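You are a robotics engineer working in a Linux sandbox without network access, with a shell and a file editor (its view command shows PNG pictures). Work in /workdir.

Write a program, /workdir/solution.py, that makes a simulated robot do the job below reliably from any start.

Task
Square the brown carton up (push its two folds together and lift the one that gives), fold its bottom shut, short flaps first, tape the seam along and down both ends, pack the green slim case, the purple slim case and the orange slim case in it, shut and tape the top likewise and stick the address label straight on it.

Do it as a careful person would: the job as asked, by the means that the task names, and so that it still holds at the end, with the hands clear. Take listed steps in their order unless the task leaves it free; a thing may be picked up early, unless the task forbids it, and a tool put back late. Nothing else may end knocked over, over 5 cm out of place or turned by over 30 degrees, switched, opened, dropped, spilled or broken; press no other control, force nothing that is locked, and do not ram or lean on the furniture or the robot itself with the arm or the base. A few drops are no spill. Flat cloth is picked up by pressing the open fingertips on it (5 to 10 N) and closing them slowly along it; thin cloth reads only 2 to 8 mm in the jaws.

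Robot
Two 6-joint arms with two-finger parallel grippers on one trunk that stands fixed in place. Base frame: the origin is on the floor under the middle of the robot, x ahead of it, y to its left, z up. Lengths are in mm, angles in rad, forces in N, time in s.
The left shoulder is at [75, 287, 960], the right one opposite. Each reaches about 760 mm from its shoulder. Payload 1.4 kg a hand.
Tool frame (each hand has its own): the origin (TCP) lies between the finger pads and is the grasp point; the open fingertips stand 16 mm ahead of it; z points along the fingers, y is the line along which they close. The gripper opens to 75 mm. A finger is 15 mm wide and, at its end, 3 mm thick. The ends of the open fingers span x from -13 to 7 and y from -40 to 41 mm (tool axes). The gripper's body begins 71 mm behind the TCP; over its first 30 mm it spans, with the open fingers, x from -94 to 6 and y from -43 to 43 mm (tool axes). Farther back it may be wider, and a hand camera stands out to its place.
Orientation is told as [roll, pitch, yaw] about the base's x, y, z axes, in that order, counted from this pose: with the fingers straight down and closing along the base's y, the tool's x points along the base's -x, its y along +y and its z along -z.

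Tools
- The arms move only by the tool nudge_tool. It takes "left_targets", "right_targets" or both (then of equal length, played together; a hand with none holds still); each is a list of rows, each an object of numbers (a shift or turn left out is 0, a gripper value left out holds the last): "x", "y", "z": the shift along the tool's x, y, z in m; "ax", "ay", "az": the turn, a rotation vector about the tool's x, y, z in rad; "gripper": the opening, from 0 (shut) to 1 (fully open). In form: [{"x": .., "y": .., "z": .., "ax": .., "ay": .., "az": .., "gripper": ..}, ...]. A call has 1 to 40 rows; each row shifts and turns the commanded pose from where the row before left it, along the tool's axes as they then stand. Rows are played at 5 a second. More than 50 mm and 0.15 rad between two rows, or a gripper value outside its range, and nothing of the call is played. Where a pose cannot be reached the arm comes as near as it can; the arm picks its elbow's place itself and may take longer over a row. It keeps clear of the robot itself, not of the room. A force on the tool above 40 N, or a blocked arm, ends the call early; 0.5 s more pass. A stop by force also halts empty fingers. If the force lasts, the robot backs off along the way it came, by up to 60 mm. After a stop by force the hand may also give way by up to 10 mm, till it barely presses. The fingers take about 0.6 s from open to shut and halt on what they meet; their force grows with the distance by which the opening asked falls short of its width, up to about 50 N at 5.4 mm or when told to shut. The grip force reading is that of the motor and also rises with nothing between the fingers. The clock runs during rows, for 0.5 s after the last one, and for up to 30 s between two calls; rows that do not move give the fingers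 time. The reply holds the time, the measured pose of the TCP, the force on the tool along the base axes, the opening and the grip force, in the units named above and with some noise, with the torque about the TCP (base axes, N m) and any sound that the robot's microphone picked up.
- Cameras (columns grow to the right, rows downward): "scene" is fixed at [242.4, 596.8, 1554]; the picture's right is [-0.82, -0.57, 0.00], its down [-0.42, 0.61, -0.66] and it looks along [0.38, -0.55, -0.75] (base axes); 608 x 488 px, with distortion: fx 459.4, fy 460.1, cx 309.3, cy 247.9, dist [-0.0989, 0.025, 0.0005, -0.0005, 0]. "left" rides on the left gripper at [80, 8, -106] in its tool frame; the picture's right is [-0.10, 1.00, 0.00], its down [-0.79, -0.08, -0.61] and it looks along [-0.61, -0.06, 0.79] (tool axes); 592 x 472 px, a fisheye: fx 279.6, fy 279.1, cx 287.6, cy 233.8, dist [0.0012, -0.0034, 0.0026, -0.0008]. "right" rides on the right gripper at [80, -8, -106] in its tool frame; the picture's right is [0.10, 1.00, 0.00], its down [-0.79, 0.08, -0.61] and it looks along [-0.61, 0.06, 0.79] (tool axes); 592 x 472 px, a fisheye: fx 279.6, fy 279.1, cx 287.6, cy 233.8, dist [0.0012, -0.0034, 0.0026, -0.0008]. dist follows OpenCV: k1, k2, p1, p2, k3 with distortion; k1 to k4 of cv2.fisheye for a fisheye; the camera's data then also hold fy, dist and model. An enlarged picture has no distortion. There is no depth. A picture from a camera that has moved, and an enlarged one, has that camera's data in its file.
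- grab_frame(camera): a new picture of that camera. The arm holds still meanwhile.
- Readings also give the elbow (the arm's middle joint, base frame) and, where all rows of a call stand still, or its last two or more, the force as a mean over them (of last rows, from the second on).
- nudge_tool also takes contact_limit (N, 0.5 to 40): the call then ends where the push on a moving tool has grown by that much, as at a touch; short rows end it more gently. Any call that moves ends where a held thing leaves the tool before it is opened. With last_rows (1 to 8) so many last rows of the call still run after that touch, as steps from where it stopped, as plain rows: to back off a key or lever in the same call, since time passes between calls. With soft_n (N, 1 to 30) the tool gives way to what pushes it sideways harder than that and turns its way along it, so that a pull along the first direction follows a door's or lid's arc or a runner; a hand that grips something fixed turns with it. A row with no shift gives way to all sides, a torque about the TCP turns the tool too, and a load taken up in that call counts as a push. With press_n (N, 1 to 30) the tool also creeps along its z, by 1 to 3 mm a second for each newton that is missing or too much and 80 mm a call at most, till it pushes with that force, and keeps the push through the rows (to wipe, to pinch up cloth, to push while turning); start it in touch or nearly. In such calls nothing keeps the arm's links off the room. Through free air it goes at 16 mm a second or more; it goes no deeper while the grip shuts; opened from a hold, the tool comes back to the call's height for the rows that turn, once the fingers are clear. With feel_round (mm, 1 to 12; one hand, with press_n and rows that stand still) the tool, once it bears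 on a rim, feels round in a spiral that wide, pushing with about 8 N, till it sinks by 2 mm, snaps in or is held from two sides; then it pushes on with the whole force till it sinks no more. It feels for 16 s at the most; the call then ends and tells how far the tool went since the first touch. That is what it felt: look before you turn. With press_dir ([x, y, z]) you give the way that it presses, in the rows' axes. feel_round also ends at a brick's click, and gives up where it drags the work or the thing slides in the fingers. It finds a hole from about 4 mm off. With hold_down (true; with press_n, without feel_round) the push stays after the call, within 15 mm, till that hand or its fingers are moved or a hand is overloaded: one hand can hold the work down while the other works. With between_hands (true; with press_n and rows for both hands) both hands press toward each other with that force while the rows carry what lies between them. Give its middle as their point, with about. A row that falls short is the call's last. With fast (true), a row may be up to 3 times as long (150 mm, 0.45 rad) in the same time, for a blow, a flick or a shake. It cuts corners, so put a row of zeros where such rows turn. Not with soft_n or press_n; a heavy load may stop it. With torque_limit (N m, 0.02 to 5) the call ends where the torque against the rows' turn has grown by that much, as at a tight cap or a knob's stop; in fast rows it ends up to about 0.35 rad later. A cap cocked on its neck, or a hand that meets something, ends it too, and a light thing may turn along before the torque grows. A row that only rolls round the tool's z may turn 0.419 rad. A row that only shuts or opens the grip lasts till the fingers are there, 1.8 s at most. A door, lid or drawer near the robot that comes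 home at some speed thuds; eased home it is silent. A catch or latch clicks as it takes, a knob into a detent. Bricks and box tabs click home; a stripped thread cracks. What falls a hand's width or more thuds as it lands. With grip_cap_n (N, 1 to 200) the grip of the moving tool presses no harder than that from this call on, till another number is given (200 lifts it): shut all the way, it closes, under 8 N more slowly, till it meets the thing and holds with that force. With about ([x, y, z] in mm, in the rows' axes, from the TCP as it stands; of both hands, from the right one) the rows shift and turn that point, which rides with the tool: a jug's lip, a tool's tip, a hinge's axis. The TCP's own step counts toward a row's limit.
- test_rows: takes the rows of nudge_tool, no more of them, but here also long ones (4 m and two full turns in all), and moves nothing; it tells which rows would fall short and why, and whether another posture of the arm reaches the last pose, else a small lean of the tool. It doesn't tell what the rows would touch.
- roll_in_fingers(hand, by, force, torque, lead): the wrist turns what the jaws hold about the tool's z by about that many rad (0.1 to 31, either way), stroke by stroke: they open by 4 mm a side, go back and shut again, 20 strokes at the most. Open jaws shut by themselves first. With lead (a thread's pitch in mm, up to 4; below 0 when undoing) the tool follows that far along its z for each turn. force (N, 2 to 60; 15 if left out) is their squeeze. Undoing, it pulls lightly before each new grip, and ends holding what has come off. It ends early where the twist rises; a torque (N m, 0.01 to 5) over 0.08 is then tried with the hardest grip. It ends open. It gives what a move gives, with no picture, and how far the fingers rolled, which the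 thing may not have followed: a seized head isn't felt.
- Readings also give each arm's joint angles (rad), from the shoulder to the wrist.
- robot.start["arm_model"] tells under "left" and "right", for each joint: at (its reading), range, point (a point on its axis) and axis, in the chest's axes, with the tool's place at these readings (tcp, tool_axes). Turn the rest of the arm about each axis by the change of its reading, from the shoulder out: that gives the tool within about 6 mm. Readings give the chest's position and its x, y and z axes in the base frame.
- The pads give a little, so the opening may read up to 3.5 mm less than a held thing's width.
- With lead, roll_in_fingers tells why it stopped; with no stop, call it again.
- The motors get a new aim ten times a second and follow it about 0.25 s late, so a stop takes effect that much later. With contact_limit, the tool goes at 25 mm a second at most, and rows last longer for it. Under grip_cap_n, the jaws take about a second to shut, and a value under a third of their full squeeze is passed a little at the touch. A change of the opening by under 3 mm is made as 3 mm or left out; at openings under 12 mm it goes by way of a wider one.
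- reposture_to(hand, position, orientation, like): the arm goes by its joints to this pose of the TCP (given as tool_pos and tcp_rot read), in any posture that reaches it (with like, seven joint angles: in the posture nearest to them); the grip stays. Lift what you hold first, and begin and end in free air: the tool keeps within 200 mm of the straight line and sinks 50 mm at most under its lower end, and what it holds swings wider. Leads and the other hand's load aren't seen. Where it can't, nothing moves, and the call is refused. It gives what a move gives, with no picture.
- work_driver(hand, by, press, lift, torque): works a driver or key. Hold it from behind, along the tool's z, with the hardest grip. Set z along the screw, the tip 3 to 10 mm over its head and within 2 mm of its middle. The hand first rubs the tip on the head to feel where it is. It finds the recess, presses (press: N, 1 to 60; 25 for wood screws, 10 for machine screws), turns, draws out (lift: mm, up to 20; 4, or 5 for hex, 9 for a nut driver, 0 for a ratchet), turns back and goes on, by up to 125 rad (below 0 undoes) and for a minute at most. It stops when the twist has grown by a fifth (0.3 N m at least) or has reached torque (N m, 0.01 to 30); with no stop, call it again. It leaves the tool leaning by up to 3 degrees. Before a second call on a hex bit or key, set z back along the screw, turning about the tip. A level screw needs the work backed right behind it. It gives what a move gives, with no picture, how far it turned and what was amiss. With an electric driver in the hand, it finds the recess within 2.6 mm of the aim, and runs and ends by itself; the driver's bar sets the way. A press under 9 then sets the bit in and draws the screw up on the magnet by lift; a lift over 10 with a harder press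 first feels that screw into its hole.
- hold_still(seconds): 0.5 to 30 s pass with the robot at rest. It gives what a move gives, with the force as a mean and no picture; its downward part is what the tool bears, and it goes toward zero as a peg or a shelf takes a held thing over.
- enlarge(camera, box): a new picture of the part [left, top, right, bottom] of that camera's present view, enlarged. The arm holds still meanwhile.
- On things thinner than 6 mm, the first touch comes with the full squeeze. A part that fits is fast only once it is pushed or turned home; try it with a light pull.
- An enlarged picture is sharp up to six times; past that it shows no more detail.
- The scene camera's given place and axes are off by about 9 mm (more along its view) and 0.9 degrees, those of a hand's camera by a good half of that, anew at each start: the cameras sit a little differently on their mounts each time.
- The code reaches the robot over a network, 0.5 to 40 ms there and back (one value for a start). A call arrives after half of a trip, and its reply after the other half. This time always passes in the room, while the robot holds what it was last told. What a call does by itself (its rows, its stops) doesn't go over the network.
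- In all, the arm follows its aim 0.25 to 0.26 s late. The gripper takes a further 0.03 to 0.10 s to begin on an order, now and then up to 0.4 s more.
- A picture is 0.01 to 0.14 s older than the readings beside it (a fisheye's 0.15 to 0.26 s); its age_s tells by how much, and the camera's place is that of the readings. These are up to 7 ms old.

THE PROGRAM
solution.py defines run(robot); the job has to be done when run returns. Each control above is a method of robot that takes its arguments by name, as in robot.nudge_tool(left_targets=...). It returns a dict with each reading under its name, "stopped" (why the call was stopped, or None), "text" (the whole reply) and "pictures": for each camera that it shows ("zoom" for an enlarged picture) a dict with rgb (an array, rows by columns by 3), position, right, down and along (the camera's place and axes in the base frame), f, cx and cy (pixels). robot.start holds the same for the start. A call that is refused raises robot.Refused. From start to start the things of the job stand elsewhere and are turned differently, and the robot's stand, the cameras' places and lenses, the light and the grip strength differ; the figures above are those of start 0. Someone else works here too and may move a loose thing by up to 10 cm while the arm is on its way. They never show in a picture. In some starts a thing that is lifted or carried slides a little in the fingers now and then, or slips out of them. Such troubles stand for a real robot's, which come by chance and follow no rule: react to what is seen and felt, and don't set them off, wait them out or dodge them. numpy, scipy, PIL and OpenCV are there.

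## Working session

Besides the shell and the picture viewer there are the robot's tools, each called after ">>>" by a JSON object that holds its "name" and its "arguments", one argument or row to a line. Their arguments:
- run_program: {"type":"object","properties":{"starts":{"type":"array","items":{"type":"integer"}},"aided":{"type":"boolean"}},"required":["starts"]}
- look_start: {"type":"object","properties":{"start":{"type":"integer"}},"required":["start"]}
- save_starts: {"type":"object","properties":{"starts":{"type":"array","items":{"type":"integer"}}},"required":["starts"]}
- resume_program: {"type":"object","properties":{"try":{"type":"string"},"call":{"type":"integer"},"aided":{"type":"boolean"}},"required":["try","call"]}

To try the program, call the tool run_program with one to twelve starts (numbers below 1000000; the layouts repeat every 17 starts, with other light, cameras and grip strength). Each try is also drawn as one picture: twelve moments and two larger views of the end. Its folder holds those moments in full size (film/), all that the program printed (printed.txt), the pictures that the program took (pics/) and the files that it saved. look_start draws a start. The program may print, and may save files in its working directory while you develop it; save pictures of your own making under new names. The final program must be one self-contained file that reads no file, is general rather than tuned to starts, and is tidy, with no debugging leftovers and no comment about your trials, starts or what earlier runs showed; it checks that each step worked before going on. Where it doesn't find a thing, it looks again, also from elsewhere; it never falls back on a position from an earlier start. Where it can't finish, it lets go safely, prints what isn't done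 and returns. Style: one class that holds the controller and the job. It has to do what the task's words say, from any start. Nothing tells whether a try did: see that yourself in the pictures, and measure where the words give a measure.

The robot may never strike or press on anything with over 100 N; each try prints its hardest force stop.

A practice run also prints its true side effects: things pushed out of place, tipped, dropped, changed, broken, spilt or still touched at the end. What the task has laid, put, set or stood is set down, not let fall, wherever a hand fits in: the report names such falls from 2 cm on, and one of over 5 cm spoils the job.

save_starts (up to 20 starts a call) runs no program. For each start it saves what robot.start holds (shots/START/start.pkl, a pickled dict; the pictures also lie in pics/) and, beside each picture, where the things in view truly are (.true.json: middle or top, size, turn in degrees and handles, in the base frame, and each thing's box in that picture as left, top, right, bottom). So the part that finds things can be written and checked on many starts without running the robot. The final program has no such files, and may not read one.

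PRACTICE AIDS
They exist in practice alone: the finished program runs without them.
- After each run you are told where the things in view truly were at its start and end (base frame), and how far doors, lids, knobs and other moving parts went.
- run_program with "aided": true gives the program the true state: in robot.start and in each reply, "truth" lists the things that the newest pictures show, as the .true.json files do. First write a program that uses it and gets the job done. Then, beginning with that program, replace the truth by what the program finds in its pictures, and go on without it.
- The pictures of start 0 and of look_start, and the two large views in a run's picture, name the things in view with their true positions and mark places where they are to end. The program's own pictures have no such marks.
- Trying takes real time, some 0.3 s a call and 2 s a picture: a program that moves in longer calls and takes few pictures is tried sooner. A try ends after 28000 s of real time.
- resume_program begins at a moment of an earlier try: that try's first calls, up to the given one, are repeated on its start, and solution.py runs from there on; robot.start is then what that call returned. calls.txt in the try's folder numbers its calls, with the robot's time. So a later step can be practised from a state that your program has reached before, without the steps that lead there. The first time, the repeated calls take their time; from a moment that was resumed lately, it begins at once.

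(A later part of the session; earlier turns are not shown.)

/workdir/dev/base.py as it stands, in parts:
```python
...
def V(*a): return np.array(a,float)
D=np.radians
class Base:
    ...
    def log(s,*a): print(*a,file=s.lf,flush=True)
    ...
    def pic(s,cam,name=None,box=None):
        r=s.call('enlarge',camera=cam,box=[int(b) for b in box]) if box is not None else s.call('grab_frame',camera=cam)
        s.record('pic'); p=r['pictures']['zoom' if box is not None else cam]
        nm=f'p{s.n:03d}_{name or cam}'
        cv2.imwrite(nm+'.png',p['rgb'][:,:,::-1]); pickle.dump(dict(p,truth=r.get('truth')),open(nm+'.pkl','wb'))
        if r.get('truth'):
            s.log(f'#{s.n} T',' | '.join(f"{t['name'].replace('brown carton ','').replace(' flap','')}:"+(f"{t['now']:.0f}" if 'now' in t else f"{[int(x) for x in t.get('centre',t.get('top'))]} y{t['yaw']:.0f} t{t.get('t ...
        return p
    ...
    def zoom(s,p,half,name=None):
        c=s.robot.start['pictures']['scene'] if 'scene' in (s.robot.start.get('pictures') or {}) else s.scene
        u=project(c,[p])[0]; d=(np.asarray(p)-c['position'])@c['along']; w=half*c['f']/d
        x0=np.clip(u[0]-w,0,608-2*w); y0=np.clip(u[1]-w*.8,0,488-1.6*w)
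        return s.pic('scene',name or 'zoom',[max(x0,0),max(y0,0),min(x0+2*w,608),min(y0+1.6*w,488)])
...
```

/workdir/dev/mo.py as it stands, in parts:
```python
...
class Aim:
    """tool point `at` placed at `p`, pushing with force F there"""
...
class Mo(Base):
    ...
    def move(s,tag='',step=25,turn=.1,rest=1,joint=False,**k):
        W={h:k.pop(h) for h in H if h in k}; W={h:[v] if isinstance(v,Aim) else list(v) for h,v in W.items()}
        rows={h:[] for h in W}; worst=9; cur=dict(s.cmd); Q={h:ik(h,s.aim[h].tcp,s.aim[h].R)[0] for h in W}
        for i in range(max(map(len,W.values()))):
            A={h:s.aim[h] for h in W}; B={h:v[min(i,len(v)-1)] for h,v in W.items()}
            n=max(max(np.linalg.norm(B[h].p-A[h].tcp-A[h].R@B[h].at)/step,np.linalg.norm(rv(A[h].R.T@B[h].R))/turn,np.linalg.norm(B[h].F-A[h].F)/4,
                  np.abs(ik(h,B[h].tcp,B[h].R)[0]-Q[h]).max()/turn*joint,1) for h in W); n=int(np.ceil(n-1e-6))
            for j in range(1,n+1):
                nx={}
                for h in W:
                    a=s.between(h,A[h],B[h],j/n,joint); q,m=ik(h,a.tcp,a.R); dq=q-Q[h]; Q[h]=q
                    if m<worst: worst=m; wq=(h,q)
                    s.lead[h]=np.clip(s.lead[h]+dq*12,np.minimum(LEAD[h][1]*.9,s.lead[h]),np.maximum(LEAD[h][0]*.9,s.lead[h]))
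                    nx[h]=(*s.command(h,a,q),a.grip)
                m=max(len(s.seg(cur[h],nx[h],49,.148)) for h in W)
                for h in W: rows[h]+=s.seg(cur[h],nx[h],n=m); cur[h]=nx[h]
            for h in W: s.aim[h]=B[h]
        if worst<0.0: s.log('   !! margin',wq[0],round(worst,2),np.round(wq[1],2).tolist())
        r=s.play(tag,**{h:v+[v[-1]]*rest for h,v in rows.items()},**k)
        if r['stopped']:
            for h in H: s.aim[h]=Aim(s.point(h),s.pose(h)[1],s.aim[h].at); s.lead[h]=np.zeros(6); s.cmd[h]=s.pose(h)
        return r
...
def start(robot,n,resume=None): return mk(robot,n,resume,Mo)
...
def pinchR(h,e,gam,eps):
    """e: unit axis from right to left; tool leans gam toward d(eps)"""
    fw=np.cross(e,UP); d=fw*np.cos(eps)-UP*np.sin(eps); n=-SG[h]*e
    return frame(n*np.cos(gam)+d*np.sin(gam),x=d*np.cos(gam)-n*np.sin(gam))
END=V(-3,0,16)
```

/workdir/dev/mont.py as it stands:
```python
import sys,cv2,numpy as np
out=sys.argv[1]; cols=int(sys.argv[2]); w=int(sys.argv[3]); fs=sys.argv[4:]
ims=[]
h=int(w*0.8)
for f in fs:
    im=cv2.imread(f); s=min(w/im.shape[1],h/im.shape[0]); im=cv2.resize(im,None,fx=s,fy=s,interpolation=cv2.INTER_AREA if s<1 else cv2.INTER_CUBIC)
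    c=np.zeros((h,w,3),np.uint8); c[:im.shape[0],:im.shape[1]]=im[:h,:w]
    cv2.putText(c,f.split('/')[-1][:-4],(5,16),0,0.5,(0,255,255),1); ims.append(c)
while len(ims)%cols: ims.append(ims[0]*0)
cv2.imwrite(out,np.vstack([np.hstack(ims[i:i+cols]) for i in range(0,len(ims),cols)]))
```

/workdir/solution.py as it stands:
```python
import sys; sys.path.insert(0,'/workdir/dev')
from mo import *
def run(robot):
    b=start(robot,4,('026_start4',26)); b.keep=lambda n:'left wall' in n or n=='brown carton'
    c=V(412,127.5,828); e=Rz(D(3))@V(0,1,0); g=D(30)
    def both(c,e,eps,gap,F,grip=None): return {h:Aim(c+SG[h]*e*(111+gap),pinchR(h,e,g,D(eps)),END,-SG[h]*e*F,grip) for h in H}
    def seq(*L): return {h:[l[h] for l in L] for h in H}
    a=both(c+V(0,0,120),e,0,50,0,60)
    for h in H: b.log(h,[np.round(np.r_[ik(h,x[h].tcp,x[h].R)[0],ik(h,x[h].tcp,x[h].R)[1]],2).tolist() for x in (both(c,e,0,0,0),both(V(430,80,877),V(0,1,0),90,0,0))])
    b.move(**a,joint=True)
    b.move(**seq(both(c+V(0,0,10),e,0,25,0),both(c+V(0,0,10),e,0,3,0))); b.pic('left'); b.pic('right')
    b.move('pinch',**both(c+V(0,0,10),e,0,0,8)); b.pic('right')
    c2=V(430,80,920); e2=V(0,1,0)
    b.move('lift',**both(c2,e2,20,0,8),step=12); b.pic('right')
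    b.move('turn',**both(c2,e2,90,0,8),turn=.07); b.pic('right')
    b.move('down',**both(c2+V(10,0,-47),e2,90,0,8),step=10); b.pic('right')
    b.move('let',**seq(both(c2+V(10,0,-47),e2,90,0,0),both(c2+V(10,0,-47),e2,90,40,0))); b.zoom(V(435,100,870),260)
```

```bash
cd /workdir; cat dev/kin.py; cat dev/base.py; cat runs/026_start4/solution.py
```

```text
import numpy as np
from scipy.spatial.transform import Rotation as Ro
PI=np.pi
R0=np.diag([-1.,1,-1])
LO=np.array([-2.583,-1.536,0.035,-1.536,0.035,-2.059]);HI=np.array([3.019,2.059,3.054,1.536,3.107,2.059])
SG={'left':1,'right':-1}
def rot(axis,a):
    axis=np.asarray(axis,float); return Ro.from_rotvec(axis/np.linalg.norm(axis)*a).as_matrix()
def Rx(a): return rot([1,0,0],a)
def Ry(a): return rot([0,1,0],a)
def Rz(a): return rot([0,0,1],a)
def rv(R): return Ro.from_matrix(R).as_rotvec()
def rpy2R(r): return Ro.from_euler('xyz',r).as_matrix()@R0
def R2rpy(R): return Ro.from_matrix(R@R0).as_euler('xyz')
def unit(v): v=np.asarray(v,float); return v/np.linalg.norm(v)
def frame(z,y=None,x=None):
    z=unit(z)
    if y is not None:
        y=unit(np.asarray(y,float)-z*np.dot(y,z)); x=np.cross(y,z)
    else:
        x=unit(np.asarray(x,float)-z*np.dot(x,z)); y=np.cross(z,x)
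    return np.c_[x,y,z]
def chain(h,q):
    s=SG[h]; b=np.array([60,300*s,960.])
    A=Rz(-s*q[0]); p2=b+A@[20,0,0]
    B=A@Ry(q[1]); p3=p2+B@[0,0,264]
    C=B@Ry(q[2]); p4=p3+C@[-60,0,245]
    D=C@Ry(q[3]); p5=p4+D@[0,0,74]
    E=D@Rx(-s*(q[4]-PI/2))
    F=E@Rz(-s*q[5])
    p=p5+F@[44,0,166.3]
    return [b,p2,p3,p4,p5,p5],[np.array([0,0,-s]),A[:,1],A[:,1],A[:,1],-s*D[:,0],-s*E[:,2]],p,F
def fk(h,q): return chain(h,q)[2:]
def jac(h,q):
    P,A,p,_=chain(h,q)
    return np.array([np.r_[np.cross(a,(p-o)/1000),a] for o,a in zip(P,A)]).T
def ik(h,p,R):
    """joint angles and margin to limits (rad; reach counted as well)"""
    s=SG[h]; w=np.asarray(p)-R@[44,0,166.3]-[60,300*s,960]
    yaw=np.arctan2(w[1],w[0]); M=Rz(-yaw)@R; z=M[:,2]
    pitch=np.arctan2(z[0],z[2])
    if pitch<-0.5: pitch+=2*PI
    side=-np.arcsin(np.clip(z[1],-1,1))
    N=Rx(-side)@Ry(-pitch)@M; roll=np.arctan2(N[1,0],N[0,0])
    r=np.hypot(w[0],w[1])-20-74*np.sin(pitch); zz=w[2]-74*np.cos(pitch)
    L=np.hypot(60,245); d=np.hypot(r,zz)
    c=(d*d-264**2-L*L)/(2*264*L)
    e=np.arccos(np.clip(c,-1,1))
    q2=np.arctan2(r,zz)-np.arctan2(L*np.sin(e),264+L*np.cos(e)); q3=e+np.arctan2(60,245)
    q=np.array([-s*yaw,q2,q3,pitch-q2-q3,PI/2-s*side,-s*roll])
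    return q,min((q-LO).min(),(HI-q).min(),(264+L-d)/100)
def q6(j): j=list(j); return np.array(j[:2]+j[3:])
if __name__=='__main__':
    import pickle
    for s in (0,3,8):
        d=pickle.load(open(f'/workdir/shots/{s}/start.pkl','rb'))
        for h in SG:
            q=q6(d[h+'_joint angles']); p,R=fk(h,q)
            print(p-d[h+'_tool_pos'],rv(R@rpy2R(d[h+'_tcp_rot']).T),np.abs(ik(h,p,R)[0]-q).max())
    rng=np.random.default_rng(0)
    for h in SG:
        q=np.array([.3,.5,1.4,.6,.7,1.1]); p,R=fk(h,q); print(ik(h,p,R))
        J=jac(h,q)
        for i in range(6):
            dq=np.zeros(6);dq[i]=1e-5;p1,R1=fk(h,q+dq); assert np.allclose(np.r_[(p1-p)/1000,rv(R1@R.T)]/1e-5,J[:,i],atol=1e-3),i
KP=np.array([80,80,80,10,10,10.])
def pushing(h,p,R,F,at=(0,0,0),T=(0,0,0)):
    """commanded pose that makes the tool at (p,R) exert F at tool point at"""
    q,_=ik(h,p,R); F=np.asarray(F,float)
    return fk(h,q+jac(h,q).T@np.r_[F,np.cross(R@np.asarray(at,float)/1000,F)+T]/KP)
import numpy as np, pickle, os, sys, json, cv2
from kin import *
np.set_printoptions(precision=1,suppress=True,linewidth=170)
H=('left','right')
def V(*a): return np.array(a,float)
D=np.radians
class Base:
    def __init__(s,robot,resume=None):
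        s.robot=robot; s.r={}; s.n=0; s.hist=[]; s.lf=open('log.txt','w'); s.truth={}
        s.r.update(robot.start)
        if resume:
            t,c=resume
            for e in pickle.load(open(f'/workdir/runs/{t}/hist.pkl','rb')):
                if e['n']<=c: s.r={**s.r,**e['r']}; s.cmd=dict(e['cmd']); s.hist.append(e)
            s.n=c
        else:
            s.cmd={h:s.pose(h) for h in H}
        s.note_truth(robot.start)
    def note_truth(s,r):
        for t in r.get('truth') or []: s.truth[t['name']]=t
    def log(s,*a): print(*a,file=s.lf,flush=True)
    def pose(s,h): return np.array(s.r[h+'_tool_pos']),rpy2R(s.r[h+'_tcp_rot'])
    def call(s,name,**k):
        r=getattr(s.robot,name)(**k); s.n+=1
        s.r.update({a:b for a,b in r.items() if a not in('pictures',)}); s.note_truth(r)
        s.last=r
        return r
    def record(s,tag=''):
        s.hist.append(dict(n=s.n,tag=tag,cmd=dict(s.cmd),r={a:b for a,b in s.r.items() if a not in('pictures','arm_model')}))
        pickle.dump(s.hist,open('hist.pkl','wb'))
    def show(s,tag,hands):
        for h in hands:
            p,R=s.pose(h); c,C=s.cmd[h]
            s.log(f"#{s.n} t={s.r['clock']} {tag} {h[0]} p{p} e{p-c} r{np.degrees(rv(R@C.T))} F{np.array(s.r[h+'_force'])} g{s.r[h+'_grip_width']}/{s.r[h+'_grip_force']}")
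        for l in s.last['text'].split('\n'):
            if not l.startswith(('clock','stops so','left_','right_','chest','left joints','right joints')): s.log('     >>',l[:260])
    def play(s,tag='',**k):
        """left/right: list of (p,R,grip or None), one per row"""
        paths={h:k.pop(h) for h in H if h in k}; paths={h:v for h,v in paths.items() if v}
        n=max(len(v) for v in paths.values())
        for h in paths: paths[h]=list(paths[h])+[paths[h][-1]]*(n-len(paths[h]))
        for i0 in range(0,n,40):
            args={}
            for h,v in paths.items():
                p,R=s.cmd[h]; rows=[]
                for w in v[i0:i0+40]:
                    d=R.T@(w[0]-p)/1000; a=rv(R.T@w[1])
                    row=dict(zip(('x','y','z','ax','ay','az'),map(float,np.r_[d,a])))
                    if len(w)>2 and w[2] is not None: row['gripper']=float(np.clip(w[2]/75,0,1))
                    rows.append(row); p,R=w[0],w[1]
                args[h+'_targets']=rows
            r=s.call('nudge_tool',**args,**k)
            free=not(r['stopped'] or 'press_n' in k or 'soft_n' in k)
            for h,v in paths.items():
                w=v[min(i0+40,n)-1]
                s.cmd[h]=(np.array(w[0]),w[1]) if free else s.resync(h,v[i0:i0+40])
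            s.record(tag); s.show(tag,paths)
            if r['stopped']: return r
        return r
    def resync(s,h,v):
        p,R=s.pose(h)
        if 'now the measured' in s.last['text']: return p,R
        pts=[s.cmd[h]]+[w[:2] for w in v]; best=(1e9,None)
        for a,b in zip(pts,pts[1:]):
            d=b[0]-a[0]; t=np.clip((p-a[0])@d/max(d@d,1e-9),0,1); c=a[0]+t*d
            if np.linalg.norm(p-c)<best[0]: best=(np.linalg.norm(p-c),(c,a[1]@Ro.from_rotvec(t*rv(a[1].T@b[1])).as_matrix()))
        return best[1] if best[0]<8 else (p,best[1][1])
    def seg(s,a,b,step=30,turn=0.12,n=None):
        d=b[0]-a[0]; w=rv(a[1].T@b[1])
        n=n or max(1,int(np.ceil(max(np.linalg.norm(d)/step,np.linalg.norm(w)/turn))))
        g=b[2] if len(b)>2 else None
        return [(a[0]+d*i/n,a[1]@Ro.from_rotvec(w*i/n).as_matrix(),g) for i in range(1,n+1)]
    def go(s,tag='',step=30,turn=0.12,rest=1,**k):
        """left/right: waypoint or list of waypoints (p,R[,grip])"""
        W={h:(k.pop(h)) for h in H if h in k}
        W={h:([v] if isinstance(v,tuple) else v) for h,v in W.items()}
        m=max(map(len,W.values())); cur={h:s.cmd[h] for h in W}; P={h:[] for h in W}
        for i in range(m):
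            nx={}
            for h,v in W.items():
                w=v[min(i,len(v)-1)]
                nx[h]=(cur[h][0] if w[0] is None else np.array(w[0],float),cur[h][1] if w[1] is None else w[1],w[2] if len(w)>2 else None)
            n=max(len(s.seg(cur[h],nx[h],step,turn)) for h in W)
            for h in W: P[h]+=s.seg(cur[h],nx[h],n=n); cur[h]=nx[h]
        for h in W:
            mg=min(ik(h,w[0],w[1])[1] for w in P[h])
            if mg<0: s.log('   !! margin',h,round(mg,2),np.round(ik(h,*min(P[h],key=lambda w:ik(h,w[0],w[1])[1])[:2])[0],2).tolist())
            P[h]+=[P[h][-1]]*rest
        return s.play(tag,**P,**k)
    def grip(s,h,w,rows=3,**k): return s.play('grip',**{h:[(*s.cmd[h],w)]*rows},**k)
    def by(s,h,d,tag='by',**k): return s.go(tag,**{h:(s.cmd[h][0]+d,None)},**k)
    def jump(s,h,p,R,**k):
        r=s.call('reposture_to',hand=h,position=[float(a) for a in p],orientation=[float(a) for a in R2rpy(R)],**k)
        s.cmd[h]=(np.array(p,float),R); s.record('jump'); s.show('jump',[h]); return r
    def wait(s,t):
        s.call('hold_still',seconds=t); s.record('wait'); s.show('wait',H)
    def pic(s,cam,name=None,box=None):
        r=s.call('enlarge',camera=cam,box=[int(b) for b in box]) if box is not None else s.call('grab_frame',camera=cam)
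        s.record('pic'); p=r['pictures']['zoom' if box is not None else cam]
        nm=f'p{s.n:03d}_{name or cam}'
        cv2.imwrite(nm+'.png',p['rgb'][:,:,::-1]); pickle.dump(dict(p,truth=r.get('truth')),open(nm+'.pkl','wb'))
        if r.get('truth'):
            s.log(f'#{s.n} T',' | '.join(f"{t['name'].replace('brown carton ','').replace(' flap','')}:"+(f"{t['now']:.0f}" if 'now' in t else f"{[int(x) for x in t.get('centre',t.get('top'))]} y{t['yaw']:.0f} t{t.get('tilt')}") for t in r['truth'] if s.keep(t['name'])))
        return p
    def keep(s,n): return 'carton' in n or 'gun' in n
    def zoom(s,p,half,name=None):
        c=s.robot.start['pictures']['scene'] if 'scene' in (s.robot.start.get('pictures') or {}) else s.scene
        u=project(c,[p])[0]; d=(np.asarray(p)-c['position'])@c['along']; w=half*c['f']/d
        x0=np.clip(u[0]-w,0,608-2*w); y0=np.clip(u[1]-w*.8,0,488-1.6*w)
        return s.pic('scene',name or 'zoom',[max(x0,0),max(y0,0),min(x0+2*w,608),min(y0+1.6*w,488)])
def project(c,P):
    P=np.asarray(P,float)-c['position']; x=P@c['right'];y=P@c['down'];z=P@c['along']
    m=c.get('model')
    if m=='fisheye':
        r=np.hypot(x,y)+1e-9; t=np.arctan2(r,z); k=c['dist']; td=t*(1+k[0]*t**2+k[1]*t**4+k[2]*t**6+k[3]*t**8); x,y=x/r*td,y/r*td
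    else:
        x,y=x/z,y/z
        if m:
            k=c['dist']; r2=x*x+y*y; f=1+k[0]*r2+k[1]*r2**2+k[4]*r2**3
            x,y=x*f+2*k[2]*x*y+k[3]*(r2+2*x*x),y*f+k[2]*(r2+2*y*y)+2*k[3]*x*y
    return np.stack([c['f']*x+c['cx'],c.get('fy',c['f'])*y+c['cy']],-1)
def rays(c,U):
    U=np.asarray(U,float).reshape(-1,2); x=(U[:,0]-c['cx'])/c['f']; y=(U[:,1]-c['cy'])/c.get('fy',c['f']); m=c.get('model')
    if m=='fisheye':
        td=np.hypot(x,y)+1e-9; t=td.copy(); k=c['dist']
        for _ in range(6): t=td/(1+k[0]*t**2+k[1]*t**4+k[2]*t**6+k[3]*t**8)
        d=np.c_[x/td*np.sin(t),y/td*np.sin(t),np.cos(t)]
    else:
        if m: x,y=cv2.undistortPoints(np.c_[x,y][:,None],np.eye(3),np.array(c['dist']))[:,0].T
        d=np.c_[x,y,np.ones_like(x)]
    d=d@np.array([c['right'],c['down'],c['along']]); return d/np.linalg.norm(d,axis=1)[:,None]
def onz(c,U,z):
    d=rays(c,U); return c['position']+d*((z-c['position'][2])/d[:,2])[:,None]
def mk(robot,start,resume=None,cls=Base):
    b=cls(robot,resume); b.scene=pickle.load(open(f'/workdir/shots/{start}/start.pkl','rb'))['pictures']['scene']; return b
def hz(b,h,P,half,name=None):
    """enlarge hand camera round a point"""
    p,R=b.pose(h); s=SG[h]
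    c=dict(position=p+R@V(80,8*s,-106),right=R@V(-.1*s,1,0),down=R@V(-.79,-.08*s,-.61),along=R@V(-.61,-.06*s,.79),f=279.6,cx=287.6,cy=233.8,model='fisheye',dist=[0,0,0,0])
    u=project(c,[P])[0]; x0=np.clip(u[0]-half,0,592-2*half); y0=np.clip(u[1]-half*.8,0,472-1.6*half)
    return b.pic(h,name or h+'z',[x0,y0,x0+2*half,y0+1.6*half])
TIP=V(-3,0,16)
def tip(p,R,t=TIP): return (np.array(p,float)-R@t,R)
DB=np.array([.007,.022,.013,.015,.01,.016])
def settle(b,h,p,R,tol=1.5,n=6):
    """bring the read pose onto (p,R)"""
    qd,_=ik(h,p,R)
    for i in range(n):
        pm,Rm=b.pose(h)
        if np.linalg.norm(pm-p)<tol and np.linalg.norm(rv(Rm@R.T))<0.012: break
        q,_=ik(h,pm,Rm); qc,_=ik(h,*b.cmd[h]); e=qd-q; lead=qc-q
        lead=np.where(np.abs(e)<0.0015,lead*0.7,np.where(lead*e>0,lead,np.sign(e)*DB*0.6))
        b.go('settle',**{h:fk(h,qd+lead)},rest=1)
ROLLER=V(186.5,34.5,0); GCOM=V(75,-15,0)
def gunR(psi,lean):
    m=V(np.cos(psi),np.sin(psi),0); return frame(V(m[1],-m[0],0),x=-V(0,0,1)*np.cos(lean)-m*np.sin(lean))
def gunpose(c,psi,lean,F=(0,0,0),h='left',W=5.):
    R=gunR(psi,lean); p=np.asarray(c,float)-R@ROLLER
    return pushing(h,p,R,np.asarray(F,float)+V(0,0,W),ROLLER,np.cross(R@(GCOM-ROLLER)/1000,V(0,0,W)))
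def gun_truth(b):
    t=b.truth['red tape gun']; return np.array(t['centre']),Rz(D(t['yaw']))
def lookat(h,P,cam,up=(0,0,1)):
    """tool pose whose camera at cam looks at P (picture's down toward -up)"""
    s=SG[h]; a=unit(np.asarray(P,float)-cam); d=unit(-(np.asarray(up,float)-a*np.dot(up,a)))
    A=unit(V(-.61,-.06*s,.79)); Dn=V(-.79,-.08*s,-.61); Dn=unit(Dn-A*(Dn@A))
    R=np.c_[np.cross(d,a),d,a]@np.c_[np.cross(Dn,A),Dn,A].T
    return (cam-R@V(80,8*s,-106),R)
def viewpose(h,P,cam,minz=790):
    best=None; a=unit(np.asarray(P,float)-cam)
    for off in (0,-.3,.3,-.6,.6):
      for r in np.arange(-PI,PI,.2):
        p,R=lookat(h,P,cam,rot(a,r)@V(0,0,1)); R=R@Ry(off); p=cam-R@V(80,8*SG[h],-106)
        m=min(ik(h,p,R)[1],.3)-.2*abs(off)-.02*abs(r)+min(0,p[2]-minz)/50
        if best is None or m>best[0]: best=(m,p,R)
    return best[1:]
def jgo(b,tag='',dq=.1,**k):
    W={h:k.pop(h) for h in H if h in k}; Q={h:(ik(h,*b.cmd[h])[0],ik(h,*w[:2])[0]) for h,w in W.items()}
    n=max(int(np.ceil(np.abs(q1-q0).max()/dq)) for q0,q1 in Q.values())+1
    return b.go(tag,step=49,turn=.149,**{h:[(*fk(h,q0+(q1-q0)*t),W[h][2] if len(W[h])>2 else None) for t in np.linspace(0,1,n+1)[1:]] for h,(q0,q1) in Q.items()},**k)
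import sys; sys.path.insert(0,'/workdir/dev')
from mo import *
def run(robot):
    b=start(robot,4); b.keep=lambda n:'left wall' in n or n=='brown carton'
    RL=Rx(D(-32))@R0; RR=Rx(D(30))@R0; f=finger(-1,50)
    A=V(435,345,742); C=V(435,-45,750)
    b.move(left=Aim(A+V(0,25,60),RL,TIP,grip=0),right=Aim(C+V(0,-15,50),RR,f,grip=50))
    b.move(left=Aim(A+V(0,15,0),RL,TIP,(0,0,-3)),right=Aim(C+V(0,-5,-9),RR,f,(0,0,-3)),step=10)
    t=b.point('right'); zl=b.point('left')[2]
    b.move(right=Aim(t+V(0,0,7.5),RR,f),step=2); b.settle('right',n=3,tol=1)
    C=b.point('right')
    b.move('touch',left=Aim(V(435,C[1]+390,zl),RL,TIP,(0,-3,-2)),step=4)
    hz(b,'right',b.point('right'),30,'touch')
    b.move('squeeze',left=b.aim['left'].but(F=(0,-17,-4)),right=b.aim['right'].but(F=(0,17,0)))
    C=b.point('right'); B=C+V(0,170,-6)
    def fork(th,F,slide,tilt):
        u=V(0,-np.cos(D(th)),np.sin(D(th))); return Aim(B+u*(170-slide),Rx(D(tilt))@R0,f,F)
    def diag(th,F): return F*unit(V(0,220+170*np.cos(D(th)),-170*np.sin(D(th))))
    L=b.aim['left']
    for seq in (((8,17,0,30),(15,14,0,30),(25,8,0,33)),((45,5,0,42),(65,4,15,45)),((85,5,35,45),)):
        b.move('arc',left=[L.but(F=V(0,-F,-4)) for th,F,s,t in seq],right=[fork(th,diag(th,F),s,t) for th,F,s,t in seq],step=7); b.pic('right')
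    b.move('press',left=L.but(F=(0,-1,-2)),right=fork(88,V(0,2,-6),35,45)); b.pic('right')
    b.move('away',left=[L.but(V(0,15,10),F=Z3),Aim(V(400,480,960),R0,TIP)]); b.pic('right')
    def corner(th,F):
        u=V(0,-np.cos(D(th)),np.sin(D(th))); return Aim(B+V(0,-5,0)+u*172,Rx(D(90-th/2))@R0,V(-3,0,16-25/np.tan(D(th/2))),F)
    b.move('over',right=[corner(100,V(0,2,-5)),corner(120,V(0,1,-4)),corner(140,V(0,0,-3))],step=10); b.pic('right')
    b.move('back',right=[corner(120,V(0,0,-1)),corner(100,Z3),corner(80,Z3)],step=10); b.pic('right')
    b.move('off',right=b.aim['right'].but(V(0,-50,50))); b.wait(3); b.zoom(V(435,200,820),260)
```

```bash
cd /workdir/dev; cat > s1.py <<'E'
from mo import *
# pinch search: axis along y, tool leans gam toward d(eps); sx: camera side
def PR(h,e,gam,eps,sx):
    R=pinchR(h,e,gam,eps); return R if sx>0 else R@Rz(PI)
e=V(0,1,0)
for sx in (1,-1):
  for gam in (10,20,30,45):
    print('sx',sx,'gam',gam)
    for x,z in ((380,830),(440,830),(500,830),(380,900),(440,900),(500,900)):
        row=[]
        for eps in range(-30,211,15):
            m=min(ik(h,V(x,SG[h]*112,z)-PR(h,e,D(gam),D(eps),sx)@END,PR(h,e,D(gam),D(eps),sx))[1] for h in H)
            row.append('%3d'%int(m*100) if m>-.1 else '  .')
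        print(x,z,' '.join(row))
print('eps    ',' '.join('%3d'%a for a in range(-30,211,15)))
E
python3 s1.py
```

```text
sx 1 gam 10
380 830   .   .   .   .   4  18  17  15  14  13  12  11   4   .   .   .   .
440 830   .   .   .  -4  18  17  16  15  14  13  12  11   .   .   .   .   .
500 830   .   .   .  17  17  16  16  15  14  13  12   .   .   .   .   .   .
380 900   .   .   .   0  19  18  17  15  14  13  12  11   .   .   .   .   .
440 900   .   .   .  18  18  17  16  15  14  13  12  -2   .   .   .   .   .
500 900   .   .   4  18  17  16  16  15  14  13   5   .   .   .   .   .   .
sx 1 gam 20
380 830   .   .   .   .   0  34  38  35  32  30  28  24   .   .   .   .   .
440 830   .   .   .   .  27  38  36  34  32  30  28  -2   .   .   .   .   .
500 830   .   .   .  10  39  37  35  33  32  30   6   .   .   .   .   .   .
380 900   .   .   .  -5  24  37  38  35  32  30  28   6   .   .   .   .   .
440 900   .   .   .  15  40  38  36  34  32  30  18   .   .   .   .   .   .
500 900   .   .  -4  33  39  37  35  33  32  30   .   .   .   .   .   .   .
sx 1 gam 30
380 830   .   .   .   .  -1  27  43  55  50  46  43  13   .   .   .   .   .
440 830   .   .   .   .  25  52  58  54  50  46  27   .   .   .   .   .   .
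500 830   .   .   .   3  46  59  56  53  49  44   .   .   .   .   .   .   .
380 900   .   .   .  -9  18  34  53  55  50  46  28  -5   .   .   .   .   .
440 900   .   .   .  12  42  57  58  54  50  45   6   .   .   .   .   .   .
500 900   .   .   .  29  61  59  56  53  49  22   .   .   .   .   .   .   .
sx 1 gam 45
380 830   .   .   .   .   4  24  44  68  78  71  35  -3   .   .   .   .   .
440 830   .   .   .   .  28  48  69  80  77  54  10   .   .   .   .   .   .
500 830   .   .   .  -1  47  70  74  76  76  29   .   .   .   .   .   .   .
380 900   .   .   .  -6  15  35  58  83  78  48  13   .   .   .   .   .   .
440 900   .   .   .  12  37  56  79  80  70  31   .   .   .   .   .   .   .
500 900   .   .   .  27  61  70  74  76  54   2   .   .   .   .   .   .   .
sx -1 gam 10
380 830   .   .   .   2  14  14  14  14  13  13  13  13  13  -3   .   .   .
440 830   .   .  -4  14  14  14  14  14  13  13  13  13   0   .   .   .   .
500 830   .  -9  14  14  14  14  14  14  13  13  13   3   .   .   .   .   .
380 900   .   .  -8  14  14  14  14  14  13  13  13  13   7   .   .   .   .
440 900   .   .  11  14  14  14  14  14  13  13  13  13   .   .   .   .   .
500 900   .   1  14  14  14  14  14  14  13  13  13  -8   .   .   .   .   .
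sx -1 gam 20
380 830   .   .   .  -7  28  32  31  31  31  31  31  30  10   .   .   .   .
440 830   .   .   .  15  32  31  31  31  31  31  31  16   .   .   .   .   .
500 830   .   .   5  32  31  31  31  31  31  31  22   .   .   .   .   .   .
380 900   .   .   .  17  32  32  31  31  31  31  31  20  -5   .   .   .   .
440 900   .   .   1  32  32  31  31  31  31  31  31   1   .   .   .   .   .
500 900   .   .  20  32  31  31  31  31  31  31   8   .   .   .   .   .   .
sx -1 gam 30
380 830   .   .   .   .  21  44  43  42  42  43  43  27  -1   .   .   .   .
440 830   .   .   .   5  43  44  44  43  43  44  38   4   .   .   .   .   .
500 830   .   .  -6  27  46  45  44  44  44  44  11   .   .   .   .   .   .
380 900   .   .   .  10  41  44  43  42  42  43  38   9   .   .   .   .   .
440 900   .   .  -9  28  46  44  44  43  43  44  20   .   .   .   .   .   .
500 900   .   .  10  46  46  45  44  44  44  33  -4   .   .   .   .   .   .
sx -1 gam 45
380 830   .   .   .   .  12  36  35  35  35  36  38  12   .   .   .   .   .
440 830   .   .   .  -8  36  39  38  37  37  38  24   .   .   .   .   .   .
500 830   .   .   .  14  43  41  39  39  39  39  -9   .   .   .   .   .   .
380 900   .   .   .   0  26  37  35  35  35  36  23  -6   .   .   .   .   .
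440 900   .   .   .  20  42  39  38  37  37  38   5   .   .   .   .   .   .
500 900   .   .  -3  37  43  41  39  39  39  19   .   .   .   .   .   .   .
eps     -30 -15   0  15  30  45  60  75  90 105 120 135 150 165 180 195 210
```

```bash
cd /workdir/dev; python3 - <<'E'
import re
s=open('mo.py').read()
s=s.replace("""        if worst<0.0: s.log('   !! margin',wq[0],round(worst,2),np.round(wq[1],2).tolist())
""","""        if worst<0.05: s.log('   !! margin',tag,wq[0],round(worst,2),np.round(wq[1],2).tolist())
        if worst<-0.03: raise RuntimeError('margin '+tag)
""")
open('mo.py','w').write(s)
E
cat > s1.py <<'E'
from mo import *
def PR(h,e,gam,eps,sx):
    R=pinchR(h,e,gam,eps); return R if sx>0 else R@Rz(PI)
e=V(0,1,0)
for sx,gam in ((1,30),(-1,25)):
  for yc in (0,60,127):
    print('sx',sx,'gam',gam,'yc',yc)
    for x,z in ((380,800),(420,830),(460,830),(380,880),(420,880)):
      out=''
      for h in H:
        row=[]
        for eps in range(15,151,15):
            m=ik(h,V(x,yc+SG[h]*112,z)-PR(h,e,D(gam),D(eps),sx)@END,PR(h,e,D(gam),D(eps),sx))[1]
            row.append('%3d'%int(m*100) if m>-.1 else '  .')
        out+=' '.join(row)+' | '
      print(x,z,out)
print('eps    ',' '.join('%3d'%a for a in range(15,151,15)))
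E
python3 s1.py; cat ../runs/027_start4/solution.py; tail -5 ../runs/026_start4/log.txt | cut -c1-600
```

```text
sx 1 gam 30 yc 0
380 800   .   .  28  42  55  50  46  43  20   . |   .   .  28  42  55  50  46  43  20   . | 
420 830   .  17  44  58  54  50  46  35  -5   . |   .  17  44  58  54  50  46  35  -5   . | 
460 830   .  32  61  57  53  50  46  17   .   . |   .  32  61  57  53  50  46  17   .   . | 
380 880   .  17  31  50  55  50  46  35   0   . |   .  17  31  50  55  50  46  35   0   . | 
420 880  -6  33  47  58  54  50  46  21   .   . |  -6  33  47  58  54  50  46  21   .   . | 
sx 1 gam 30 yc 60
380 800   .   6  30  42  42  42  43  30  -1   . |   .   .  26  46  63  57  49  41  34   3 | 
420 830   .  34  43  43  43  43  44  10   .   . |   .  13  49  64  64  56  48  41  21   . | 
460 830  -4  45  44  43  43  44  33  -7   .   . |   .  27  66  69  62  54  47  41   .   . | 
380 880   .  17  35  42  42  42  37   8   .   . |   .  24  36  52  66  57  49  41  28   . | 
420 880   4  33  43  43  43  43  29  -4   .   . |  -4  38  51  68  64  56  48  41   7   . | 
sx 1 gam 30 yc 127
380 800  -2   .   .   .  -3   4  12   6   .   . |   .  -5  29  59  73  67  55  43  32  22 | 
420 830  14  -2  -5  -3   2   8  15   .   .   . |   .  19  54  74  76  64  53  42  32   0 | 
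460 830  23   7   2   3   7  12   4   .   .   . |  -1  31  65  82  72  62  51  42   6   . | 
380 880  -2   .   .   .  -3   4   8   .   .   . |  -6  32  49  63  80  67  55  43  32  22 | 
420 880  14  -2  -5  -3   2   8   0   .   .   . |   4  41  63  78  76  64  53  42  32   . | 
sx -1 gam 25 yc 0
380 800   .  15  41  41  40  40  39  39  39   9 |   .  15  41  41  40  40  39  39  39   9 | 
420 830   2  40  41  40  40  40  39  39  18   . |   2  40  41  40  40  40  39  39  18   . | 
460 830  17  41  41  40  40  40  39  35   1   . |  17  41  41  40  40  40  39  35   1   . | 
380 880   4  41  41  41  40  40  39  39  20  -6 |   4  41  41  41  40  40  39  39  20  -6 | 
420 880  18  41  41  40  40  40  39  37   7   . |  18  41  41  40  40  40  39  37   7   . | 
sx -1 gam 25 yc 60
380 800   6  25  29  34  38  43  46  38  15  -6 |   .   0  21  14   8   3   1   2   7  16 | 
420 830  24  26  30  34  38  42  45  20  -3   . |  -2  25  23  17  11   8   6   7  12  12 | 
460 830  25  28  31  34  38  42  35   7   .   . |  12  33  25  19  15  11  10  12  16  -9 | 
380 880  22  25  29  34  38  43  42  19  -1   . |  -2  27  21  14   8   3   1   2   7  16 | 
420 880  24  26  30  34  38  42  34   9   .   . |  12  31  23  17  11   8   6   7  12   2 | 
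sx -1 gam 25 yc 127
380 800   7  17  27  36  45  50  32  13  -4   . |   .   0   6  -6   .   .   .   .   .   . | 
420 830   9  17  27  35  43  37  16  -3   .   . |   0  22   9  -2   .   .   .   .   .   . | 
460 830  11  18  26  34  42  28   4   .   .   . |  14  23  11   0  -9   .   .   .   .   . | 
380 880   7  17  27  36  45  30  13  -3   .   . |   0  20   6  -6   .   .   .   .   .   . | 
420 880   9  17  27  35  43  24   5   .   .   . |  14  22   9  -2   .   .   .   .   .   . | 
eps      15  30  45  60  75  90 105 120 135 150
import sys; sys.path.insert(0,'/workdir/dev')
from mo import *
def run(robot):
    b=start(robot,4,('026_start4',26)); b.keep=lambda n:'left wall' in n or n=='brown carton'
    c=V(412,127.5,828); e=Rz(D(3))@V(0,1,0); g=D(30)
    def both(c,e,eps,gap,F,grip=None): return {h:Aim(c+SG[h]*e*(111+gap),pinchR(h,e,g,D(eps)),END,-SG[h]*e*F,grip) for h in H}
    def seq(*L): return {h:[l[h] for l in L] for h in H}
    a=both(c+V(0,0,120),e,0,50,0,60)
    for h in H: b.log(h,[np.round(np.r_[ik(h,x[h].tcp,x[h].R)[0],ik(h,x[h].tcp,x[h].R)[1]],2).tolist() for x in (both(c,e,0,0,0),both(V(430,80,877),V(0,1,0),90,0,0))])
    b.move(**a,joint=True)
    b.move(**seq(both(c+V(0,0,10),e,0,25,0),both(c+V(0,0,10),e,0,3,0))); b.pic('left'); b.pic('right')
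    b.move('pinch',**both(c+V(0,0,10),e,0,0,8)); b.pic('right')
    c2=V(430,80,920); e2=V(0,1,0)
    b.move('lift',**both(c2,e2,20,0,8),step=12); b.pic('right')
    b.move('turn',**both(c2,e2,90,0,8),turn=.07); b.pic('right')
    b.move('down',**both(c2+V(10,0,-47),e2,90,0,8),step=10); b.pic('right')
    b.move('let',**seq(both(c2+V(10,0,-47),e2,90,0,0),both(c2+V(10,0,-47),e2,90,40,0))); b.zoom(V(435,100,870),260)
#23 T brown carton:[413, 115, 742] y-87 t0 | left wall:124
#24 t=39.2 off r p[435.  31.8 959.2] e[ 1.8 -1.9 -6.6] r[0.1 0.5 0.3] F[ 1 0 -2] g50.0
#25 t=42.7 wait l p[399.7 480.6 962.5] e[-0.3 0.6 2.5] r[ 0.3 0.2 -0.3] F[-1 -2 -2] g0.0
#25 t=42.7 wait r p[433.8 31.2 959.5] e[ 0.5 -2.6 -6.3] r[-0.1 0.7 0.4] F[ 1 1 -2] g50.0
#26 T brown carton:[413, 115, 742] y-87 t0 | left wall:98
```

```bash
cd /workdir; cat > solution.py <<'E'
import sys; sys.path.insert(0,'/workdir/dev')
from mo import *
def run(robot):
    b=start(robot,4,('026_start4',26)); b.keep=lambda n:'left wall' in n or n=='brown carton'
    c=V(412,127.5,828); e=Rz(D(3))@V(0,1,0)
    def both(c,e,eps,gap,F,grip=None,gl=30): return {h:Aim(c+SG[h]*e*(111+gap),pinchR(h,e,D(gl if h=='left' else 30),D(eps)),END,-SG[h]*e*F,grip) for h in H}
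    def seq(*L): return {h:[l[h] for l in L] for h in H}
    b.move(**both(c+V(20,0,120),e,45,60,0,60,45),joint=True)
    b.move(**seq(both(c+V(0,0,0),e,37,30,0,gl=45),both(c+V(0,0,0),e,37,3,0,gl=45))); b.pic('left'); b.pic('right')
    b.move('pinch',**both(c,e,37,0,8,gl=45)); b.pic('right')
    c2=V(420,20,915); e2=V(0,1,0)
    b.move('lift',**both(c2,e2,50,0,8),step=12); b.pic('right')
    c3=V(380,10,905)
    b.move('turn',**both(c3,e2,127,0,8),turn=.07); b.pic('right')
    c4=V(380,10,875)
    b.move('down',**both(c4,e2,127,0,8),step=10); b.pic('right')
    b.move('let',**seq(both(c4,e2,127,0,0),both(c4,e2,120,40,0))); b.zoom(V(400,20,870),260)
E
cat dev/last.sh
```

```text
#!/bin/bash
# usage: last.sh [cols] [width]  -> prints log of the newest run, montage in dev/a.png
cd /workdir; d=$(ls -d runs/*/ | tail -1); echo $d; cat $d/log.txt | cut -c1-${3:-330}; grep -A8 Traceback $d/printed.txt | tail -12
ls $d/p[0-9]*.png >/dev/null 2>&1 && python3 dev/mont.py dev/a.png ${1:-4} ${2:-400} $d/p[0-9]*.png
```

>>> {"name": "resume_program", "arguments": {
  "try": "026_start4",
  "call": 26,
  "aided": true
}}

```text
start 4: the program ran to its end; ended at 63 s after 14 calls; force stops 0; side effects: none; picture: runs/028_start4/film.png
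truly, at the start (base frame, mm): brown carton middle [435.0, 235.0, 742.0], turned -90.0 degrees; green slim case middle [317.0, -175.0, 759.0], turned -90.0 degrees; brown carton inside top [390.0, 235.0, 828.0], turned -90.0 degrees; purple slim case middle [401.0, -175.0, 759.0], turned -90.0 degrees; orange slim case middle [485.0, -175.0, 759.0], turned -90.0 degrees; address label middle [605.0, -180.0, 815.0], turned -90.0 degrees; brown carton right bottom flap middle [345.0, 40.0, 745.0], turned to -0.0 degrees (shut 90.0, open 0.0); brown carton back bottom flap middle [341.0, 65.0, 752.0], turned to 0.0 degrees (shut 90.0, open 0.0); brown carton back wall middle [435.0, 65.0, 752.0], turned to 178.0 degrees (shut 90.0, open 0.0); brown carton front bottom flap middle [341.0, 235.0, 742.0], turned to 0.0 degrees (shut 90.0, open 0.0); brown carton left bottom flap middle [345.0, 260.0, 749.0], turned to 0.0 degrees (shut 90.0, open 0.0); brown carton back top flap middle [529.0, 65.0, 752.0], turned to 0.0 degrees (shut 90.0, open 0.0); brown carton left wall middle [435.0, 260.0, 749.0], turned to 2.0 degrees (shut 90.0, open 0.0); label feeder middle [631.0, -180.0, 777.0], turned -90.0 degrees; brown carton front top flap middle [529.0, 235.0, 742.0], turned to 0.0 degrees (shut 90.0, open 0.0); brown carton left top flap middle [525.0, 260.0, 749.0], turned to 0.0 degrees (shut 90.0, open 0.0)
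truly, at the end (base frame, mm): brown carton middle [409.0, 275.0, 742.0], turned -90.0 degrees; green slim case middle [317.0, -175.0, 759.0], turned -90.0 degrees; brown carton inside top [365.0, 275.0, 828.0], turned -90.0 degrees; purple slim case middle [401.0, -175.0, 759.0], turned -90.0 degrees; orange slim case middle [485.0, -175.0, 759.0], turned -90.0 degrees; address label middle [605.0, -180.0, 815.0], turned -90.0 degrees; brown carton back wall middle [409.0, 122.0, 821.0], turned to 153.9 degrees (shut 90.0, open 0.0); brown carton back bottom flap middle [315.0, 122.0, 820.0], turned to 0.1 degrees (shut 90.0, open 0.0); brown carton right wall middle [409.0, 88.0, 779.0], turned to 26.1 degrees (shut 90.0, open 0.0); brown carton right bottom flap middle [319.0, 88.0, 779.0], turned to -0.0 degrees (shut 90.0, open 0.0); brown carton back top flap middle [503.0, 122.0, 820.0], turned to 0.1 degrees (shut 90.0, open 0.0); brown carton left wall middle [409.0, 309.0, 783.0], turned to 26.1 degrees (shut 90.0, open 0.0); brown carton left bottom flap middle [319.0, 309.0, 783.0], turned to -0.0 degrees (shut 90.0, open 0.0); brown carton right top flap middle [499.0, 88.0, 779.0], turned to -0.0 degrees (shut 90.0, open 0.0); brown carton front bottom flap middle [315.0, 275.0, 742.0], turned to 0.7 degrees (shut 90.0, open 0.0); brown carton left top flap middle [499.0, 309.0, 783.0], turned to 0.4 degrees (shut 90.0, open 0.0)
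truly, parts that move: brown carton right bottom flap turns from 90 (shut) to 0 (open) degrees: -0 at the start, -0 to -0 on the way, -0 at the end; brown carton back bottom flap turns from 90 (shut) to 0 (open) degrees: 0 at the start, 0 to 0.1 on the way, 0.1 at the end; brown carton back wall turns from 90 (shut) to 0 (open) degrees: 178 at the start, 81.8 to 178 on the way, 153.9 at the end; brown carton front bottom flap turns from 90 (shut) to 0 (open) degrees: 0 at the start, 0 to 0.8 on the way, 0.7 at the end; brown carton left bottom flap turns from 90 (shut) to 0 (open) degrees: 0 at the start, 0 to 0 on the way, -0 at the end; brown carton back top flap turns from 90 (shut) to 0 (open) degrees: 0 at the start, 0 to 0.1 on the way, 0.1 at the end; brown carton left wall turns from 90 (shut) to 0 (open) degrees: 2 at the start, 2 to 98.2 on the way, 26.1 at the end; brown carton front top flap turns from 90 (shut) to 0 (open) degrees: 0 at the start, 0 to 0.5 on the way, 0.5 at the end
```

```bash
cd /workdir; dev/last.sh 4 400
```

```text
runs/028_start4/
#27 t=48.2 l p[423.6 301.1 948.3] e[0.5 2.8 0.3] r[0.2 0.2 0.5] F[2 4 0] g59.6
#27 t=48.2 r p[439.2 -42.1 946.8] e[-1.8 1.1 -1.2] r[0.2 0.3 0.5] F[5 2 0] g59.9
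#28 t=50.6 l p[403.5 242.4 823.7] e[-2.5 1. -4.3] r[-0.1 0.9 -0. ] F[0 3 2] g59.6
#28 t=50.6 r p[417.2  9.6 823.2] e[-0.8 -4. -4.8] r[-0.6 1. -0.2] F[-1 -3 4] g59.9
#29 T brown carton:[413, 276, 742] y-92 t0 | left wall:16
#30 T brown carton:[413, 276, 742] y-92 t0 | left wall:16
#31 t=51.9 pinch l p[394.9 211.9 829.7] e[-11.3 -26.4  1.7] r[-3.3 0.7 -5.8] F[0 1 4] g59.6
#31 t=51.9 pinch r p[400.2 40.4 837.6] e[-17.6 23.8  9.6] r[ 2. -0.5 5.7] F[-2 -2 2] g59.9
#32 T left wall:16
#33 t=55.1 lift l p[407.7 107.1 929.3] e[-12.3 -23.9 14.3] r[-3.8 -1. -6.2] F[-2 1 -2] g59.6
#33 t=55.1 lift r p[403.8 -66.2 929.3] e[-16.2 24.8 14.3] r[ 3.6 -1.8 6.9] F[ 0 2 -4] g59.9
#34 T brown carton:[409, 275, 742] y-90 t0 | left wall:26
#35 t=60.0 turn l p[382.6 97.6 917. ] e[ 2.6 -23.4 12. ] r[-4.7 -0.9 0.2] F[-6 -3 0] g59.6
#35 t=60.0 turn r p[379.7 -78.5 918.8] e[-0.3 22.5 13.8] r[ 5.3 -1.3 0. ] F[-6 2 0] g59.9
#36 T brown carton:[409, 275, 742] y-90 t0 | left wall:26
#37 t=61.5 down l p[381.7 97.7 887.5] e[ 1.7 -23.3 12.5] r[-4.8 -0.9 0.3] F[ 0 -1 3] g59.6
#37 t=61.5 down r p[382.3 -78.9 890.3] e[ 2.3 22.1 15.3] r[ 5.5 -1.5 -0. ] F[0 1 2] g59.9
#38 T left wall:26
#39 t=63.1 let l p[380.8 160.1 871.8] e[ 0.8 -0.9 -3.2] r[ 0.  0.7 -0.2] F[5 1 0] g59.6
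#39 t=63.1 let r p[ 379.8 -141.8 874.4] e[-0.2 -0.8 -0.6] r[-0.1 0.6 -0.1] F[ 5 -1 -2] g59.9
#40 T brown carton:[409, 275, 742] y-90 t0 | left wall:26
```

View /workdir/dev/a.png

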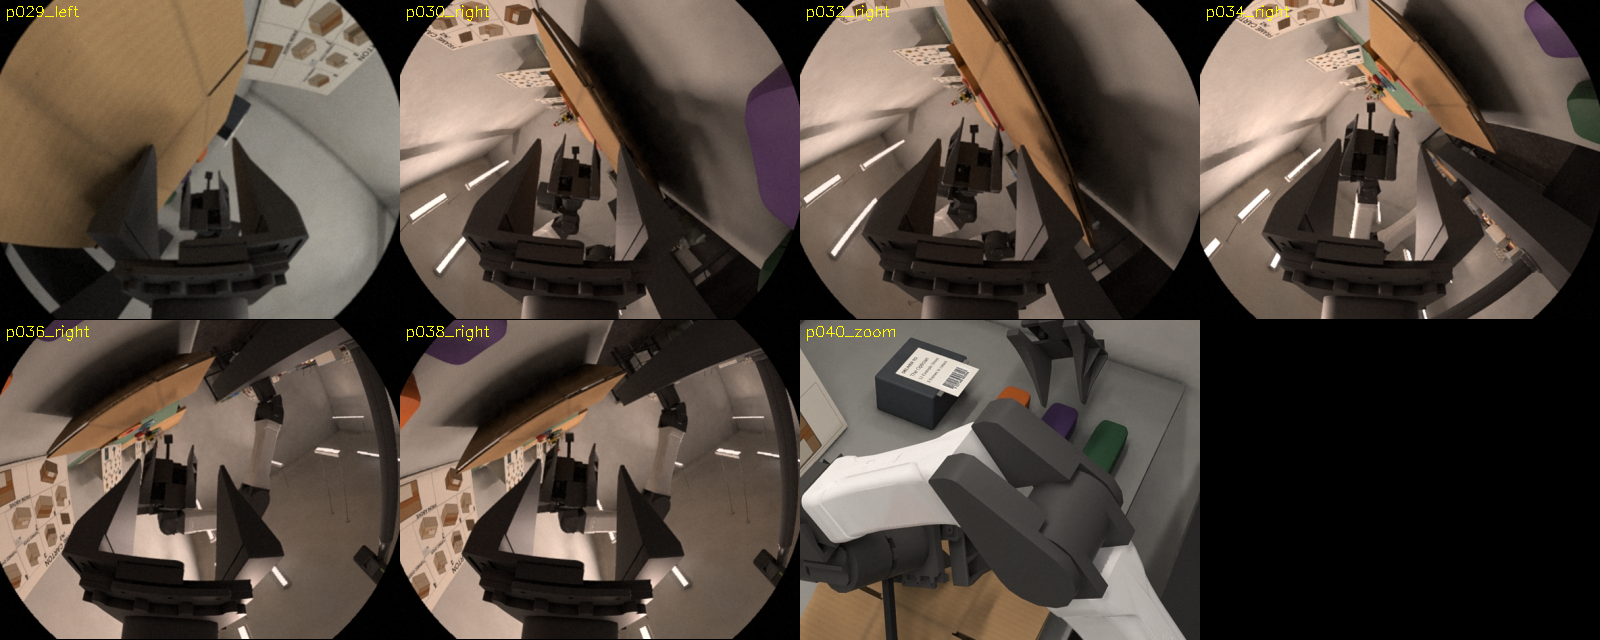

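```bash
cd /workdir; ls runs/028_start4/film; cat runs/028_start4/calls.txt | tail -16; python3 dev/mont.py dev/a.png 4 400 runs/028_start4/film/*.png
```

```text
00_43s.png
01_43s.png
02_48s.png
03_48s.png
04_48s.png
05_55s.png
06_55s.png
07_61s.png
08_61s.png
09_61s.png
10_63s.png
11_63s.png
25 42.7 s hold_still
26 42.8 s enlarge
27 48.2 s nudge_tool
28 50.6 s nudge_tool
29 50.6 s grab_frame
30 50.7 s grab_frame
31 51.9 s nudge_tool
32 51.9 s grab_frame
33 55.1 s nudge_tool
34 55.2 s grab_frame
35 60.0 s nudge_tool
36 60.0 s grab_frame
37 61.5 s nudge_tool
38 61.5 s grab_frame
39 63.1 s nudge_tool
40 63.1 s enlarge
```

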